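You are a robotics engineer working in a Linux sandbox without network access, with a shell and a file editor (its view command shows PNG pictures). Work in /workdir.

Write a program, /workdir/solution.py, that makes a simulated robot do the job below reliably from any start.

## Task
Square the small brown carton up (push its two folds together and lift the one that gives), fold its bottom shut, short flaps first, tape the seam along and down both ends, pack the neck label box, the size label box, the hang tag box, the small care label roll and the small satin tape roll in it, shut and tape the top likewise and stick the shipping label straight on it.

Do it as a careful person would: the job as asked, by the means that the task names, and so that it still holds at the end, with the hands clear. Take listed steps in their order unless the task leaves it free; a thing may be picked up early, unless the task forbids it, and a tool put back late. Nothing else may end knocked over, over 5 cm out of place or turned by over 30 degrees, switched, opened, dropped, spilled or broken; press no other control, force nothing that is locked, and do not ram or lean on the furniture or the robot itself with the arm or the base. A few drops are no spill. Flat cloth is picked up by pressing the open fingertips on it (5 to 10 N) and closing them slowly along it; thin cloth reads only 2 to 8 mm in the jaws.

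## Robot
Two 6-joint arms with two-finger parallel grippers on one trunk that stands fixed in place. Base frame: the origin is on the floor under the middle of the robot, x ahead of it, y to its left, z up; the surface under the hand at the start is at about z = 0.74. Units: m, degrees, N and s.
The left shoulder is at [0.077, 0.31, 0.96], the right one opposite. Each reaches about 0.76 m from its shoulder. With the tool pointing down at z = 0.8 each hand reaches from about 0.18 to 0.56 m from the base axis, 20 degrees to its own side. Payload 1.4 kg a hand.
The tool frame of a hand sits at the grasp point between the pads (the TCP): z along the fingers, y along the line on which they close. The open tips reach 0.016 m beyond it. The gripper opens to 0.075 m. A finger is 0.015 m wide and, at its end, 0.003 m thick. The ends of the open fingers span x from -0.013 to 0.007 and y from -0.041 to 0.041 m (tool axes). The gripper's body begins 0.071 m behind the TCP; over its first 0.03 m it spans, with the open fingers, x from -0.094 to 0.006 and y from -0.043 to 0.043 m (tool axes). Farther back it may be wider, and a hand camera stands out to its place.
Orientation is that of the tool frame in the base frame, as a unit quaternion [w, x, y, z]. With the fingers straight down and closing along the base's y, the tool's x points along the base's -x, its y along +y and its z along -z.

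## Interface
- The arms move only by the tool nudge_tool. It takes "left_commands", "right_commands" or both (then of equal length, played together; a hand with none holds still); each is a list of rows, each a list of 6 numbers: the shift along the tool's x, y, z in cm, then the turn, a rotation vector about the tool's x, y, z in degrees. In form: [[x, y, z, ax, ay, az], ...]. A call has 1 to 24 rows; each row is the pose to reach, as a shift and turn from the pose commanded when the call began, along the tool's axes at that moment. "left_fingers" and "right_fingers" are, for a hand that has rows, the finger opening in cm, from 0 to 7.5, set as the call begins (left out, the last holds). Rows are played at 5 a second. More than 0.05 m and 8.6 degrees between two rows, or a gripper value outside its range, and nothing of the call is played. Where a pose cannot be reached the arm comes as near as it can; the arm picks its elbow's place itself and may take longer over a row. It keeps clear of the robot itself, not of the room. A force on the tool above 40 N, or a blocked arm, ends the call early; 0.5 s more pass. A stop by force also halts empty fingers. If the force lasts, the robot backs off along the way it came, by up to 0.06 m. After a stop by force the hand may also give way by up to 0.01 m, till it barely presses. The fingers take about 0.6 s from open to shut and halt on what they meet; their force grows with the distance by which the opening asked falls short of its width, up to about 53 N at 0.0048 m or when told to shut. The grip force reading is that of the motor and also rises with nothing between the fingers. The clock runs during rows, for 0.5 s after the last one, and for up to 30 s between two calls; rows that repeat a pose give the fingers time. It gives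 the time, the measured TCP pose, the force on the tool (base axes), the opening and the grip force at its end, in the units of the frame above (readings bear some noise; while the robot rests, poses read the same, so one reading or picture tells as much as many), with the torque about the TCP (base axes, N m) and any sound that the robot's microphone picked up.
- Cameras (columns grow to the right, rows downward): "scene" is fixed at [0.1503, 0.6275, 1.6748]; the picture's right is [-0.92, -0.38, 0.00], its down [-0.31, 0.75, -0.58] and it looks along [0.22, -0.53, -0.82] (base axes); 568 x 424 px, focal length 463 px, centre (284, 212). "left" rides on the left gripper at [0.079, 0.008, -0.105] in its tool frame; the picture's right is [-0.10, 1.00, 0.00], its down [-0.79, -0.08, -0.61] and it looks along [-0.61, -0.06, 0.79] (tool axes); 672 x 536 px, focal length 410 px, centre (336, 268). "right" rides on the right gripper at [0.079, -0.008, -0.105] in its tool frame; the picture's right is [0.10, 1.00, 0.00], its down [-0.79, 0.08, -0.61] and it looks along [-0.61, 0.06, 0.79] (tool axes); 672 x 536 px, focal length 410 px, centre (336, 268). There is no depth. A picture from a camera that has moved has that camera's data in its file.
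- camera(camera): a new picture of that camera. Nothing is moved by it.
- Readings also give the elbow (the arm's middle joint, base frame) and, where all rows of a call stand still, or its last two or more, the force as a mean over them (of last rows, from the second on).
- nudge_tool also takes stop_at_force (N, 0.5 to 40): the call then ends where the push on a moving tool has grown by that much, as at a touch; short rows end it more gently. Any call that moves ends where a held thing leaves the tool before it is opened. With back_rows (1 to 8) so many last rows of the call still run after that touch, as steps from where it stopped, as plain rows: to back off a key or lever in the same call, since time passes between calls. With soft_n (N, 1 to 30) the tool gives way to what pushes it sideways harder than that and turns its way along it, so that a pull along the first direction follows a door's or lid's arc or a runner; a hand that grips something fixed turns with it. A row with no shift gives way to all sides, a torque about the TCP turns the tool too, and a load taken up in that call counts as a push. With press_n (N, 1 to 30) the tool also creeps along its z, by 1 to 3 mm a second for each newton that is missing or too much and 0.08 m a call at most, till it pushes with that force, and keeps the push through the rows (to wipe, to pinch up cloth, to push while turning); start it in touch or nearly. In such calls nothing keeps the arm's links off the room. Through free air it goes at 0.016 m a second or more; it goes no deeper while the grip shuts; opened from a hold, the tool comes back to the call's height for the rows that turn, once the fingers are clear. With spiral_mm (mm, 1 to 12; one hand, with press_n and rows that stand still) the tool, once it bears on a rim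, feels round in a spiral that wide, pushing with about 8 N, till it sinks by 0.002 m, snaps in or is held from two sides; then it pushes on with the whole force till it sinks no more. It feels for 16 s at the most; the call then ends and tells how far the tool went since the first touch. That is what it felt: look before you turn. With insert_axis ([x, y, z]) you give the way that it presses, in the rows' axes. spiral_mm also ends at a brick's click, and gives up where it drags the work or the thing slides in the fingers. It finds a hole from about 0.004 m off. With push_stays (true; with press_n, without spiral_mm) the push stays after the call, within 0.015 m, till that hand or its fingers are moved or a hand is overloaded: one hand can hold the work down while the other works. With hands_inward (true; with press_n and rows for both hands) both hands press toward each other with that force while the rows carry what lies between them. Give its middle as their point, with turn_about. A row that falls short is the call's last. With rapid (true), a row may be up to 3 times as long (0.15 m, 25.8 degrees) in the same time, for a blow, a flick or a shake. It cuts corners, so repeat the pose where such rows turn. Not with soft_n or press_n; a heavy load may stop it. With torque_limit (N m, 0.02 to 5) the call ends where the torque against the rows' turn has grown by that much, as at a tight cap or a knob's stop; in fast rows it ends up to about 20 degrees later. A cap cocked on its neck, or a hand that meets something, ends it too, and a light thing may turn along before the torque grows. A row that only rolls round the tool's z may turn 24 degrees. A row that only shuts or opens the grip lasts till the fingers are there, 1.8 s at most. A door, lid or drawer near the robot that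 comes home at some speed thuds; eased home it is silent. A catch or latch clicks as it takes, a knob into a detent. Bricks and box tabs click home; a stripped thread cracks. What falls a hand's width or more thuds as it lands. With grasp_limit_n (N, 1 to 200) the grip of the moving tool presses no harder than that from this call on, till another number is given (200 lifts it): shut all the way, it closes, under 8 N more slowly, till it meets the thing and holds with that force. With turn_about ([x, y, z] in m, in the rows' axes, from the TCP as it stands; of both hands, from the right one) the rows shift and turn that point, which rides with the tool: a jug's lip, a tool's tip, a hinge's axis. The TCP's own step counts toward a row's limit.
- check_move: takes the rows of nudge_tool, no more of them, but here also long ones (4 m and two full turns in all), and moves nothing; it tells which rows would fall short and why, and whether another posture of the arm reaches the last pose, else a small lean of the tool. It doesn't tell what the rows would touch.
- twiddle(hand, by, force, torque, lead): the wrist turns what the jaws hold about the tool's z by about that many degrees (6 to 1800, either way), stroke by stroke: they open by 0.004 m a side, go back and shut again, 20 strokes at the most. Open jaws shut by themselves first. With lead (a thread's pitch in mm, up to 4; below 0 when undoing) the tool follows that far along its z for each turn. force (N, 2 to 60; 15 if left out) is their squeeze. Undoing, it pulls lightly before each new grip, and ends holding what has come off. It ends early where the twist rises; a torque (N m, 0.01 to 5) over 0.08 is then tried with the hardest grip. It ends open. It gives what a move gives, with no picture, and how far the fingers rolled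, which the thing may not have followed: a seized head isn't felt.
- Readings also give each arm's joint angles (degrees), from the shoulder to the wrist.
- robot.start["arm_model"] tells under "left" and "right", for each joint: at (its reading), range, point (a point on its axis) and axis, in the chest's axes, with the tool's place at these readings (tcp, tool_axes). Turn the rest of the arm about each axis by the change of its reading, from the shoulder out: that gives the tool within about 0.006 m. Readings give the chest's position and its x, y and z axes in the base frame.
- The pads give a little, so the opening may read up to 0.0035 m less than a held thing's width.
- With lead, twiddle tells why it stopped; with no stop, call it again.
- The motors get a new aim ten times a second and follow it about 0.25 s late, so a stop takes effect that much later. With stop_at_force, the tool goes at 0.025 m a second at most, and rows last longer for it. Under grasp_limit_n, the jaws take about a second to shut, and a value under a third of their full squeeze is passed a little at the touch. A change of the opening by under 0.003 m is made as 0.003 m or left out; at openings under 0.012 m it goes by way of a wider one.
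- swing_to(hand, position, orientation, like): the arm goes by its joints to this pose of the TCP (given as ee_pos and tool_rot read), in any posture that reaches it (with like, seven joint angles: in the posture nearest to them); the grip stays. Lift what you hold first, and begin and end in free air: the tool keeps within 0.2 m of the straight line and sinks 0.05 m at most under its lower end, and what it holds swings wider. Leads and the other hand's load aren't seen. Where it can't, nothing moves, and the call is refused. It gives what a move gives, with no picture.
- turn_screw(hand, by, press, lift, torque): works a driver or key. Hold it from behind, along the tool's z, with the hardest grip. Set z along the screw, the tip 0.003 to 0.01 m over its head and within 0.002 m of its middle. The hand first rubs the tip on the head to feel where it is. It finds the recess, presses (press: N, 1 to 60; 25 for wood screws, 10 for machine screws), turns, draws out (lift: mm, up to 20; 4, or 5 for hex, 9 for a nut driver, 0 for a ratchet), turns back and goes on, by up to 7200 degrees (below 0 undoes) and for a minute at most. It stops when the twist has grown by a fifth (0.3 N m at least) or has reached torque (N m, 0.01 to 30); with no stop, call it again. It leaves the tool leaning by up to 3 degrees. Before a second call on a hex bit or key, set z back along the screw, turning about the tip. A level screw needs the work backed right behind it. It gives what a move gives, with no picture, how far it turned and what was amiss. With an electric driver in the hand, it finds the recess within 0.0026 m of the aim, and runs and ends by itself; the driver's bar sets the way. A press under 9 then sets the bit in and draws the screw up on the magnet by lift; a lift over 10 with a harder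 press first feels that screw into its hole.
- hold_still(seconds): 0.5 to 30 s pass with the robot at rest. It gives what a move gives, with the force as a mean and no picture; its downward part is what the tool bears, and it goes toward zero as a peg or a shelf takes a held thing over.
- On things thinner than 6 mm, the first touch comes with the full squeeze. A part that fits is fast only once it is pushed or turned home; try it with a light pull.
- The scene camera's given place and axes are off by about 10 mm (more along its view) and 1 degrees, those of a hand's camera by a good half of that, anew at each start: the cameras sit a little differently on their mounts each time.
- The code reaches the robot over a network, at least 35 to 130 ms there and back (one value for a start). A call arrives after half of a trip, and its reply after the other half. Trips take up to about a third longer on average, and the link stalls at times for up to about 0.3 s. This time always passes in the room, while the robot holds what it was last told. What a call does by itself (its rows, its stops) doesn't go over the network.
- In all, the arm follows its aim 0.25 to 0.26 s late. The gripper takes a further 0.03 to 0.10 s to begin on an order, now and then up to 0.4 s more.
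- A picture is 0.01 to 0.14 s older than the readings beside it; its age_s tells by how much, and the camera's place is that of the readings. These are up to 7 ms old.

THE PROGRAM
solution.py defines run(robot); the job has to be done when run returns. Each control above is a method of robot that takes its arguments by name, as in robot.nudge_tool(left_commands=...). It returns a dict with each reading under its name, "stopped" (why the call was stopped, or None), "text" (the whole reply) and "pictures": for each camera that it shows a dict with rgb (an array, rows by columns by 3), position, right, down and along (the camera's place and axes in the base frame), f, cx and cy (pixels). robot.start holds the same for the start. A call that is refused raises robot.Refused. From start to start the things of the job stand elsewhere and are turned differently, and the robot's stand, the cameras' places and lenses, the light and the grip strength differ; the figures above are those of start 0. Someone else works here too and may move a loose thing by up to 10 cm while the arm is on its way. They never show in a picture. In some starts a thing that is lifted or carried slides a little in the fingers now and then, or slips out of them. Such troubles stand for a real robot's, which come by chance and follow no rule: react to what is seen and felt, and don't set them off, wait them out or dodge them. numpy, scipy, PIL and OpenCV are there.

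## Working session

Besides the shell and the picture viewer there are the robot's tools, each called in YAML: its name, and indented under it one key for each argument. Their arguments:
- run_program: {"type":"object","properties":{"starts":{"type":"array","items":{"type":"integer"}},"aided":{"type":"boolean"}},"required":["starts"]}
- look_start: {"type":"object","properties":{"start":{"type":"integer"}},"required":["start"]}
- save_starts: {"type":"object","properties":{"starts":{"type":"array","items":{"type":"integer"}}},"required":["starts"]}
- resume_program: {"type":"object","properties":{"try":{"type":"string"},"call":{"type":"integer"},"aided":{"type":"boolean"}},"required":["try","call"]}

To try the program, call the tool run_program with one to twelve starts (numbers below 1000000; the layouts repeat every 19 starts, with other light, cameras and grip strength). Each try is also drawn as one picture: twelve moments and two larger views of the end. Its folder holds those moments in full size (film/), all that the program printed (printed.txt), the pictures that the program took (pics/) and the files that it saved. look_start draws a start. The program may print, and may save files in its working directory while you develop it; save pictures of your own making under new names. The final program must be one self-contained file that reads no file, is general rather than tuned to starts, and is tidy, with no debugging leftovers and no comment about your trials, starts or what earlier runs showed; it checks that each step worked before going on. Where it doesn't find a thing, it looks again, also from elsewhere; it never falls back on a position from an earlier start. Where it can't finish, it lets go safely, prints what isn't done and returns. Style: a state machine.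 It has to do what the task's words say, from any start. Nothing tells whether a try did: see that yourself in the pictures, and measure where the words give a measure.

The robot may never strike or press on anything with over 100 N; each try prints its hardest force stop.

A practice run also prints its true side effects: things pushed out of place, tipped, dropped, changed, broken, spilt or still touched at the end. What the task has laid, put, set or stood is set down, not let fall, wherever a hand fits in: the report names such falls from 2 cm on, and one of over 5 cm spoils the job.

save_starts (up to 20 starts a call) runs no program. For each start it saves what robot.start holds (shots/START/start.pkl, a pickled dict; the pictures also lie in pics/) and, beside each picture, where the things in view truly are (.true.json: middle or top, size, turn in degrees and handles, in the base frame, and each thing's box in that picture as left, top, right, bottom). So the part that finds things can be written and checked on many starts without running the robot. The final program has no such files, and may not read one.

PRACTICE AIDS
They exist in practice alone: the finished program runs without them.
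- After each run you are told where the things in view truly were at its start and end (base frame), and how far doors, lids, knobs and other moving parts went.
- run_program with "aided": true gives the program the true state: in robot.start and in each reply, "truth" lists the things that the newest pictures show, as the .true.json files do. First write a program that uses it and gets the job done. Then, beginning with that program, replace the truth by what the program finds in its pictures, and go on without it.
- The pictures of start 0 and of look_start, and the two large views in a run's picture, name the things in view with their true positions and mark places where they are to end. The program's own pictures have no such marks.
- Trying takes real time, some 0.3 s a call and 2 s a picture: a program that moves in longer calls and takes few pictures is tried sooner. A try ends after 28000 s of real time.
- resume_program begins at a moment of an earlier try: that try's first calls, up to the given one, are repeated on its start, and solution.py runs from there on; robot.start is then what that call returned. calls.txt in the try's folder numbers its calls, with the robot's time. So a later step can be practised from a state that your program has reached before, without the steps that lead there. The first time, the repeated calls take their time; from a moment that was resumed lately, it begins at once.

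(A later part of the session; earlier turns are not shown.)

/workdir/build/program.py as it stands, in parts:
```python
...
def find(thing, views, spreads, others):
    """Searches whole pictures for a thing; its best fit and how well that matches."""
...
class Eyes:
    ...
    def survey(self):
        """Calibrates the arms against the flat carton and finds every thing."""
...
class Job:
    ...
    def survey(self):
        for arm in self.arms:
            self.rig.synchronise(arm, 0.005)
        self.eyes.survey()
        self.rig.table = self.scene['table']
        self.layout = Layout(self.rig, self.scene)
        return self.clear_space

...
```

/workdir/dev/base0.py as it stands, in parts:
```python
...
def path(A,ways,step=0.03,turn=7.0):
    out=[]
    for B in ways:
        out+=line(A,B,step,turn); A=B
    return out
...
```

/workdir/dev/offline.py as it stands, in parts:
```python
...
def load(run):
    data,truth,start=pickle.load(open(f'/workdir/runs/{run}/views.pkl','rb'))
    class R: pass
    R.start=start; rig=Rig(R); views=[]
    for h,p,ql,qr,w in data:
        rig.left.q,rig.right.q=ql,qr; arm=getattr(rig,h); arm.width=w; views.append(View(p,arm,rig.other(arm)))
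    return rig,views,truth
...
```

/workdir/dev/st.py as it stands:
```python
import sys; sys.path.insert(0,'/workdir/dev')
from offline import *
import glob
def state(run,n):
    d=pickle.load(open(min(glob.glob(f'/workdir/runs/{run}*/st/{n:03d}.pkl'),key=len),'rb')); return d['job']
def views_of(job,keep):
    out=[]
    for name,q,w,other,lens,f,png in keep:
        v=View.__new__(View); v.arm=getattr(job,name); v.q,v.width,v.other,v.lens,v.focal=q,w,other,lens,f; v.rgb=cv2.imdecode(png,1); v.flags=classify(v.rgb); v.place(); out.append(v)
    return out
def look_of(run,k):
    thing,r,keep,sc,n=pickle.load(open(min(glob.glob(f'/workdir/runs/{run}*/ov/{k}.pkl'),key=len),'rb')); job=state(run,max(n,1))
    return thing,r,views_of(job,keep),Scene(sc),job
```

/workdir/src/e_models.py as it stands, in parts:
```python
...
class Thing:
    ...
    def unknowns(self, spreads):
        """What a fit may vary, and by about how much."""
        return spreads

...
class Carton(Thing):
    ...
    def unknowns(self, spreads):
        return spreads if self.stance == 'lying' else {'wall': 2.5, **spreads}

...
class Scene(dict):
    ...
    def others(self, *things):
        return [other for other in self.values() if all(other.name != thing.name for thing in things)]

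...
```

```bash
cd /workdir && cat > tmp/t1.py <<'E'
import sys; sys.path.insert(0,'/workdir/dev')
from st import *
job=state('091_start31',1)
print(job.scene.keys())
keep=pickle.load(open('/workdir/runs/091_start31/survey.pkl','rb'))
views=views_of(job,keep)
for name,t in job.scene.items():
    if name in ('table','label feeder'): continue
    r=fit(t,views[:3],t.unknowns(PLACE),job.scene.others(t)); print(name,r[1])
    r=find(t,views[:3],{},job.scene.others(t)); print(name,r[1])
E
time python tmp/t1.py; cat solution.py; cat src/j_layout.py
```

```text
dict_keys(['carton', 'table', 'board', 'tape gun', 'shipping label', 'neck label box', 'size label box', 'hang tag box', 'satin tape roll', 'care label roll', 'label feeder'])
carton 0.38095238095238093
carton 0.38926174496644295
board 0.7796610169491526
board 0.7796610169491526
tape gun 0.8421052631578947
tape gun 0.8441558441558441
shipping label 0.75
shipping label 0.75
neck label box 0.8787878787878788
neck label box 0.8787878787878788
size label box 0.8260869565217391
size label box 0.8260869565217391
hang tag box 0.4383561643835616
hang tag box 0.35064935064935066
satin tape roll 0.8615384615384616
satin tape roll 0.8615384615384616
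care label roll 0.8333333333333334
care label roll 0.8333333333333334
import sys; sys.path.insert(0,'/workdir/dev')
import harness
def run(robot): harness.run(robot, most=10)
# --------------------------------------------------------------------------------- where each step takes place

SHIFTS = sorted(itertools.product(np.arange(-0.08, 0.061, 0.02), np.arange(-0.08, 0.161, 0.02), (0, -8, 8, 16)))
GOODS_TOP = TABLE + 0.048


def gap(points, boxes):
    return box_gaps(points[None], 0.0, boxes).min()


def low(points):
    return KDTree(np.vstack([points[points[:, 2] < GOODS_TOP, :2], (9, 9)]))


class Layout:
    """Chooses a station for each step, within reach and clear of what must stay."""

    def __init__(self, rig, scene):
        self.arms = self.left, self.right = rig.arms
        self.scene, self.table = scene, rig.table
        gun = scene['tape gun']
        self.fixed = scene.boxes(scene['carton'], gun, *GOODS)
        self.parked = self.parking(gun)
        self.before, after = self.fixed + gun.boxes(), self.fixed + self.parked.boxes()
        self.stood = self.station(Carton(0.39, 0.02, -3, 'inverted', HANGING), self.shaping, self.before)
        self.blank = self.station(Carton(0.42, 0.01, -3), self.erecting, self.before)
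        self.bottom = self.station(Carton(0.41, -0.02, 43, 'inverted', 90), self.closing, after)
        self.spit = self.station(Carton(0.39, 0.01, 0, 'inverted', 90), self.turning, after)
        self.top = self.station(Carton(0.41, -0.02, 43, 'upright', 90), self.closing, after)
        cartons = passing(sheared(self.stood), self.bottom) + passing(self.bottom, self.spit)
        points = [lattice(carton.boxes()) for carton in cartons]
        for cartons, reaches in (self.erecting(self.blank), self.shaping(self.stood), self.closing(self.bottom),
                                 self.turning(self.spit)):
            points += [lattice(carton.boxes()) for carton in cartons] + [reach.points() for reach in reaches]
        self.needed = np.vstack(points)

    def merit(self, cartons, reaches, boxes):
        points = lattice([box for carton in cartons for box in carton.boxes()], 0.04)
        value = min(1.0, gap(points, TRUNK + boxes) / 0.02,
                    1 + self.table.margin(np.array([carton.over(0, 0, 0) for carton in cartons])).min() / 0.04 - 3)
        return min([value] + [reach.ease(boxes) for reach in reaches])

    def station(self, nominal, script, boxes):
        def cost(carton):
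            return 4 * math.dist(carton.place[:2], nominal.place[:2]) + abs(carton.yaw - nominal.yaw) / 60

        return easiest([nominal.placed(nominal.place + shift) for shift in SHIFTS],
                       lambda carton: self.merit(*script(carton), boxes), cost)[0]

    def workable(self, carton):
        """Whether the carton can be shut and taped where it stands."""
        return self.merit(*self.closing(carton), self.fixed + self.parked.boxes()) > 0

    def erecting(self, blank):
        walls = (2, 30, 70, OVERBEND)
        reaches = [Reach(self.left, [fence_pose(blank, wall) for wall in walls]),
                   Reach(self.right, [arc_pose(blank, wall) for wall in walls], GAUGE),
                   Reach(self.right, sum(self.righting(replace(blank, wall=SPRUNG)), []), 0.06)]
        hanging = passing(self.stood.placed(blank.place), self.stood, 0.04, 12)
        return [replace(blank, wall=wall) for wall in walls] + hanging, reaches

    def righting(self, tube):
        ways = {slant: righting_poses(tube, self.stood, slant) for slant in range(20, 46, 5)}
        return ways[easiest(ways, lambda slant: Reach(self.right, sum(ways[slant], []), 0.06).ease([]),
                            lambda slant: abs(slant - 30) / 60)[0]]

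    def shaping(self, stood):
        standing = [stood, replace(stood, yaw=stood.yaw - 5, wall=90.0), sheared(stood)]
        return standing, [Reach(arm, [pinch_pose(arm, each, 0.01) for each in standing], 0.04) for arm in self.arms]

    def closing(self, carton):
        reaches = [Reach(arm, [pinch_pose(arm, carton, 0.01)], 0.04) for arm in self.arms]
        for arm, folds in ((self.right, (RIGHT_FOLD, LEFT_FOLD)), (self.left, (FAR_FOLD, NEAR_FOLD))):
            reaches += [Reach(arm, [fold.pose(carton, angle) for angle in (0, 20, 45, 95)])
                        for fold in folds]
        way = [*TAPE_START[:2], TAPE_RISE[3], *TAPE_FALL[[0, 2]], *TAPE_CUT[2:]]
        reaches += [Reach(self.right, [BRIDGE.pose(carton, 100), pin_pose(carton)]),
                    Reach(self.right, [taping_pose(carton, *row[:3]) for row in way], HANDLE, GUN_BALLS)]
        return [carton], reaches + self.caging(carton)

    def caging(self, carton):
        return [Reach(arm, [cage_pose(arm, carton), cage_pose(arm, carton, 0.015, 0.04)], 0.05) for arm in self.arms]

    def turning(self, carton):
        upright = replace(carton, stance='upright')
        stages = ((SPIT_GRIP, 0, 0.02), (SPIT_CLEAR, 0), (SPIT_CLEAR, 80), (SPIT_CLEAR, SPIT_ROLL),
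                  (SPIT_DOWN, SPIT_ROLL), (SPIT_DOWN, SPIT_ROLL, 0.025))
        reaches = [Reach(arm, [spit_pose(arm, carton, *stage) for stage in stages]) for arm in self.arms]
        reaches += [Reach(arm, [pinch_pose(arm, upright, 0.01)], 0.04) for arm in self.arms]
        berths = [(good, BERTHS[good.name]) for good in GOODS]
        reaches.append(Reach(self.left, [Grasp(self.left, good, berth.pitch, berth.offset).pose(
            berth.holding(good, upright)) for good, berth in berths], 0.06))
        return [carton, upright], reaches + self.caging(carton)

    def labelling(self, carton):
        """Where the shut carton is to stand and how the label is held, so that it can be both peeled and laid."""
        label, feeder = self.scene['shipping label'], self.scene['label feeder']
        boxes = self.scene.boxes(carton, label, feeder)

        @functools.lru_cache(None)
        def peeling(hold):
            way = hold.peeling(label)
            return min(Reach(self.right, way, 0.03, gap=0.012).ease(boxes + carton.boxes()),
                       Reach(self.right, way, 0.03, gap=0.002).clearance(feeder.boxes()))

        @functools.lru_cache(None)
        def standing(place):
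            reaches = [Reach(self.left, [dab_pose(place, along) for along in (-0.04, 0.06)])]
            if place is not carton:
                reaches += self.caging(carton) + self.caging(place)
            return self.merit([place, *passing(carton, place, 0.03, 12)], reaches, boxes + feeder.boxes())

        def merit(option):
            place, hold = option
            if peeling(hold) < 0:
                return peeling(hold) - 9
            laying = Reach(self.right, hold.laying(place), 0.015, gap=0.01)
            return min(peeling(hold), standing(place), laying.ease(boxes + feeder.boxes() + place.boxes()))

        def cost(option):
            place, hold = option
            return (0.3 * (place is not carton) + abs(place.yaw - carton.yaw) / 300 + abs(hold.slant + 20) / 300
                    + math.dist(place.place[:2], carton.place[:2]) + (hold.peel + hold.lay - 46) / 200)

        holds = [LabelHold(*values) for values in itertools.product(range(-60, 46, 15), (1, -1), (18, 30), (28, 38))]
        places = itertools.product((0.41, 0.37), (-0.02, 0.04), (25, 10, -5, -20))
        return easiest(itertools.product([carton, *map(carton.placed, places)], holds), merit, cost)[0]

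    def parking(self, gun):
        """Where the gun waits, turned so that the wrist can take it the way round that taping needs."""
        shape = apply(inverse(gun.frame), lattice(gun.boxes()))

        def merit(place):
            grips = [place.frame @ grip for grip in (TURNING_GRIP, TAPING_GRIP)]
            value = min(Reach(self.right, grips + [raised(T, 0.05) for T in grips], 0.05).ease(self.fixed),
                        self.table.margin(place.at(0.04, 0, 0)) / 0.06,
                        1.5 + self.table.margin(apply(place.frame, shape)).min() / 0.06)
            way = [T @ inverse(TURNING_GRIP) for T in line(gun.frame @ TURNING_GRIP, grips[0], 0.03, 15)]
            return min(value, gap(np.vstack([apply(T, shape) for T in way]), self.fixed) / 0.025)

        def cost(place):
            inward = apply(place.frame, shape)[:, 1].max() + 0.35
            return math.dist(place.place[:2], gun.place[:2]) + 4 * max(0, inward) + abs(place.yaw - gun.yaw) / 500

        spots = itertools.product(np.arange(-0.1, 0.53, 0.025), np.arange(-0.7, -0.39, 0.025))
        places = [Gun(x, y, gun.yaw + wrap(self.right.bearing(vec(x, y)) + turn - gun.yaw))
                  for x, y in spots for turn in (76, 90, -76)]
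        return easiest(places, merit, cost)[0]

    def route(self, blank):
        """The places through which the flat carton is dragged to its station."""
        end = self.blank
        vias = (blank, replace(blank, yaw=end.yaw), replace(end, yaw=blank.yaw), replace(blank, y=end.y))
        routes = [passing(blank, via, turn=3) + passing(via, end, turn=3) for via in vias]
        return min(routes, key=lambda route: len(route) / 2000 + sum(
            max(0, 0.015 - gap(lattice(carton.boxes(), 0.04), self.before)) for carton in route))

    def keep_out(self, blank):
        """The points near the table that the carton and the hands pass before the packing."""
        points = np.vstack([self.needed, *(lattice(carton.boxes()) for carton in (blank, *self.route(blank)))])
        return low(points)

    def dragging(self, arm, route):
        options = [(k / 50 + abs(turn) / 200, drag_poses(arm, route, spot, turn))
                   for k, spot in enumerate(DRAG_SPOTS[arm.name]) for turn in (0, -45, 45)]
        return easiest(options, lambda option: Reach(arm, option[1]).ease(self.before),
                       lambda option: option[0])[0][1]

    def anchor(self, carton):
        """The way of pinning the carton that leaves most room for the gun and the arm that holds it."""
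        motion = rolling(self.right, carton, [*TAPE_FALL, *TAPE_CUT[1:]], 0.02)
        gun, walls = Body(self.right, motion.rows, HANDLE, GUN_BALLS, motion.push), self.scene.boxes(carton)

        def merit(T):
            ease = Reach(self.left, [T]).ease(FIXTURES + walls)
            if ease < 0:
                return ease - 1
            hand = Body(self.left, self.left.postures(T)[0], 0.0, pushes=[np.r_[ANCHOR_PUSH, ZERO]])
            return min(ease, hand.gap_to(gun).min() / 0.02)

        return easiest(anchor_poses(carton), merit)[0]


def grasps(arm, good, boxes, pitches=(10, 25, -5, 40, 52, -20), offsets=(0.0,), skews=(0.0,)):
    """The ways in which an arm can take a good as it stands, the plainest first."""
    bearing = arm.bearing(good.place)
    along = bearing + wrap(good.yaw - bearing, 180)
    yaws = [bearing + turn for turn in (0, -30, 30, -60, 60, -90, 90)] if good.round else [along, along + 180]
    for skew, offset, yaw, pitch in itertools.product(skews, offsets, yaws, pitches):
        grasp = Grasp(arm, replace(good, yaw=yaw), pitch, offset, skew)
        if grasp.reach().ease(boxes) > 0.6:
            yield grasp


class Stowage:
    """Keeps the goods that wait to be packed out of the way, and where the left hand can fetch them."""
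    DIRECT, HANDY, AWKWARD, STRANDED = range(4)

    def __init__(self, layout, waiting, carton, keep_out=None):
        self.arms, self.scene, self.table = layout.arms, layout.scene, layout.table
        self.waiting, self.carton = [self.scene[name] for name in waiting], carton
        self.keep_out = keep_out or low(lattice(carton.boxes()))

    def later(self, good):
        """What is on the table when it is this good's turn."""
        packed = self.waiting[:[other.name for other in self.waiting].index(good.name) + 1]
        return self.scene.boxes(self.carton, *packed) + self.carton.boxes()

    def fetching(self, good, boxes):
        """How easily the good is then fetched, and the grasp."""
        berth, (left, right) = BERTHS[good.name], self.arms
        for grade, ways in enumerate((grasps(left, good, boxes, [berth.pitch], [berth.offset]),
                                      grasps(left, good, boxes), grasps(right, good, boxes))):
            for grasp in ways:
                return grade, grasp
        return self.STRANDED, None

    def in_the_way(self, good, margin=0.012):
        return self.keep_out.query(lattice(good.boxes())[:, :2])[0].min() < margin

    def misplaced(self):
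        return [good for good in self.waiting
                if self.in_the_way(good) or self.fetching(good, self.later(good))[0] == self.STRANDED]

    def takings(self, good):
        """Some ways to take a good now, with either hand."""
        boxes, end = self.scene.boxes(good), good.size[0] / 2 - 0.014
        odd = {} if good.round else {'offsets': (0.0, -end, end), 'skews': (0, -15, 15, -25, 25)}
        ways = [grasp for arm in self.arms for grasp in itertools.islice(grasps(arm, good, boxes, **odd), 6)]
        return sorted(ways, key=lambda grasp: abs(grasp.skew) / 10 + bool(grasp.offset))

    def places(self, good):
        """Free places on the table for a good, turned in various ways."""
        left, points = self.arms[0], lattice(TRUNK[:1] + self.scene.boxes(good, self.table))
        taken = KDTree(points[points[:, 2] < TABLE + 0.2, :2])
        spots = np.array(list(itertools.product(np.arange(0.2, 0.74, 0.02), np.arange(-0.4, 0.6, 0.02))))
        spots = spots[(self.table.margin(spots) > 0.03) & (taken.query(spots)[0] > 0.045)]
        for spot, turn in itertools.product(spots, (0,) if good.round else (0, -30, 30, -60, 60)):
            place = good.placed((*spot, left.bearing(spot) + turn))
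            outline = place.solids()[0] if good.round else lattice(place.boxes(), 0.05)
            fresh = math.dist(spot, good.place[:2]) > 0.02 or abs(wrap(place.yaw - good.yaw, 180)) > 20
            if fresh and taken.query(outline[:, :2])[0].min() > 0.026 and self.table.margin(outline).min() > 0.01:
                yield place

    def relocation(self, good):
        """A grasp and a better place for a good, or None."""
        def badness(place):
            if self.in_the_way(place, 0.012 if place is good else 0.02):
                return 9
            hindering = any(lane.query(lattice(place.boxes())[:, :2])[0].min() < 0.015 for lane in lanes)
            return (0, 1, 2, 8)[self.fetching(place, later)[0]] + 1.5 * hindering

        def carrying(place):
            for grasp, turn in itertools.product(takings, (0, -40, 40) if good.round else (0, 180)):
                bearing = grasp.arm.bearing(place.place)
                there = replace(place, yaw=bearing + turn + (0 if good.round else wrap(place.yaw - bearing, 180)))
                if grasp.reach(there).ease(now) > 0.8:
                    return grasp, there
            return None

        def merit(place):
            value = badness(place)
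            return 1.0 - value if value < present and carrying(place) else -99.0

        def cost(place):
            return math.dist(place.place[:2], good.place[:2]) + 2 * max(0, 0.08 - self.table.margin(place.place))

        earlier = itertools.takewhile(lambda other: other.name != good.name, self.waiting)
        fetchings = [self.fetching(other, self.later(other))[1] for other in earlier if not self.in_the_way(other)]
        lanes = [low(grasp.reach().points()) for grasp in fetchings if grasp]
        now, later, takings = self.scene.boxes(good), self.later(good), self.takings(good)
        present, places = badness(good), list(self.places(good))
        place, value = easiest(places, merit, cost) if takings and places else (None, -99)
        return carrying(place) if value > -90 else None
real	0m2.529s
user	0m2.609s
sys	0m0.076s
```

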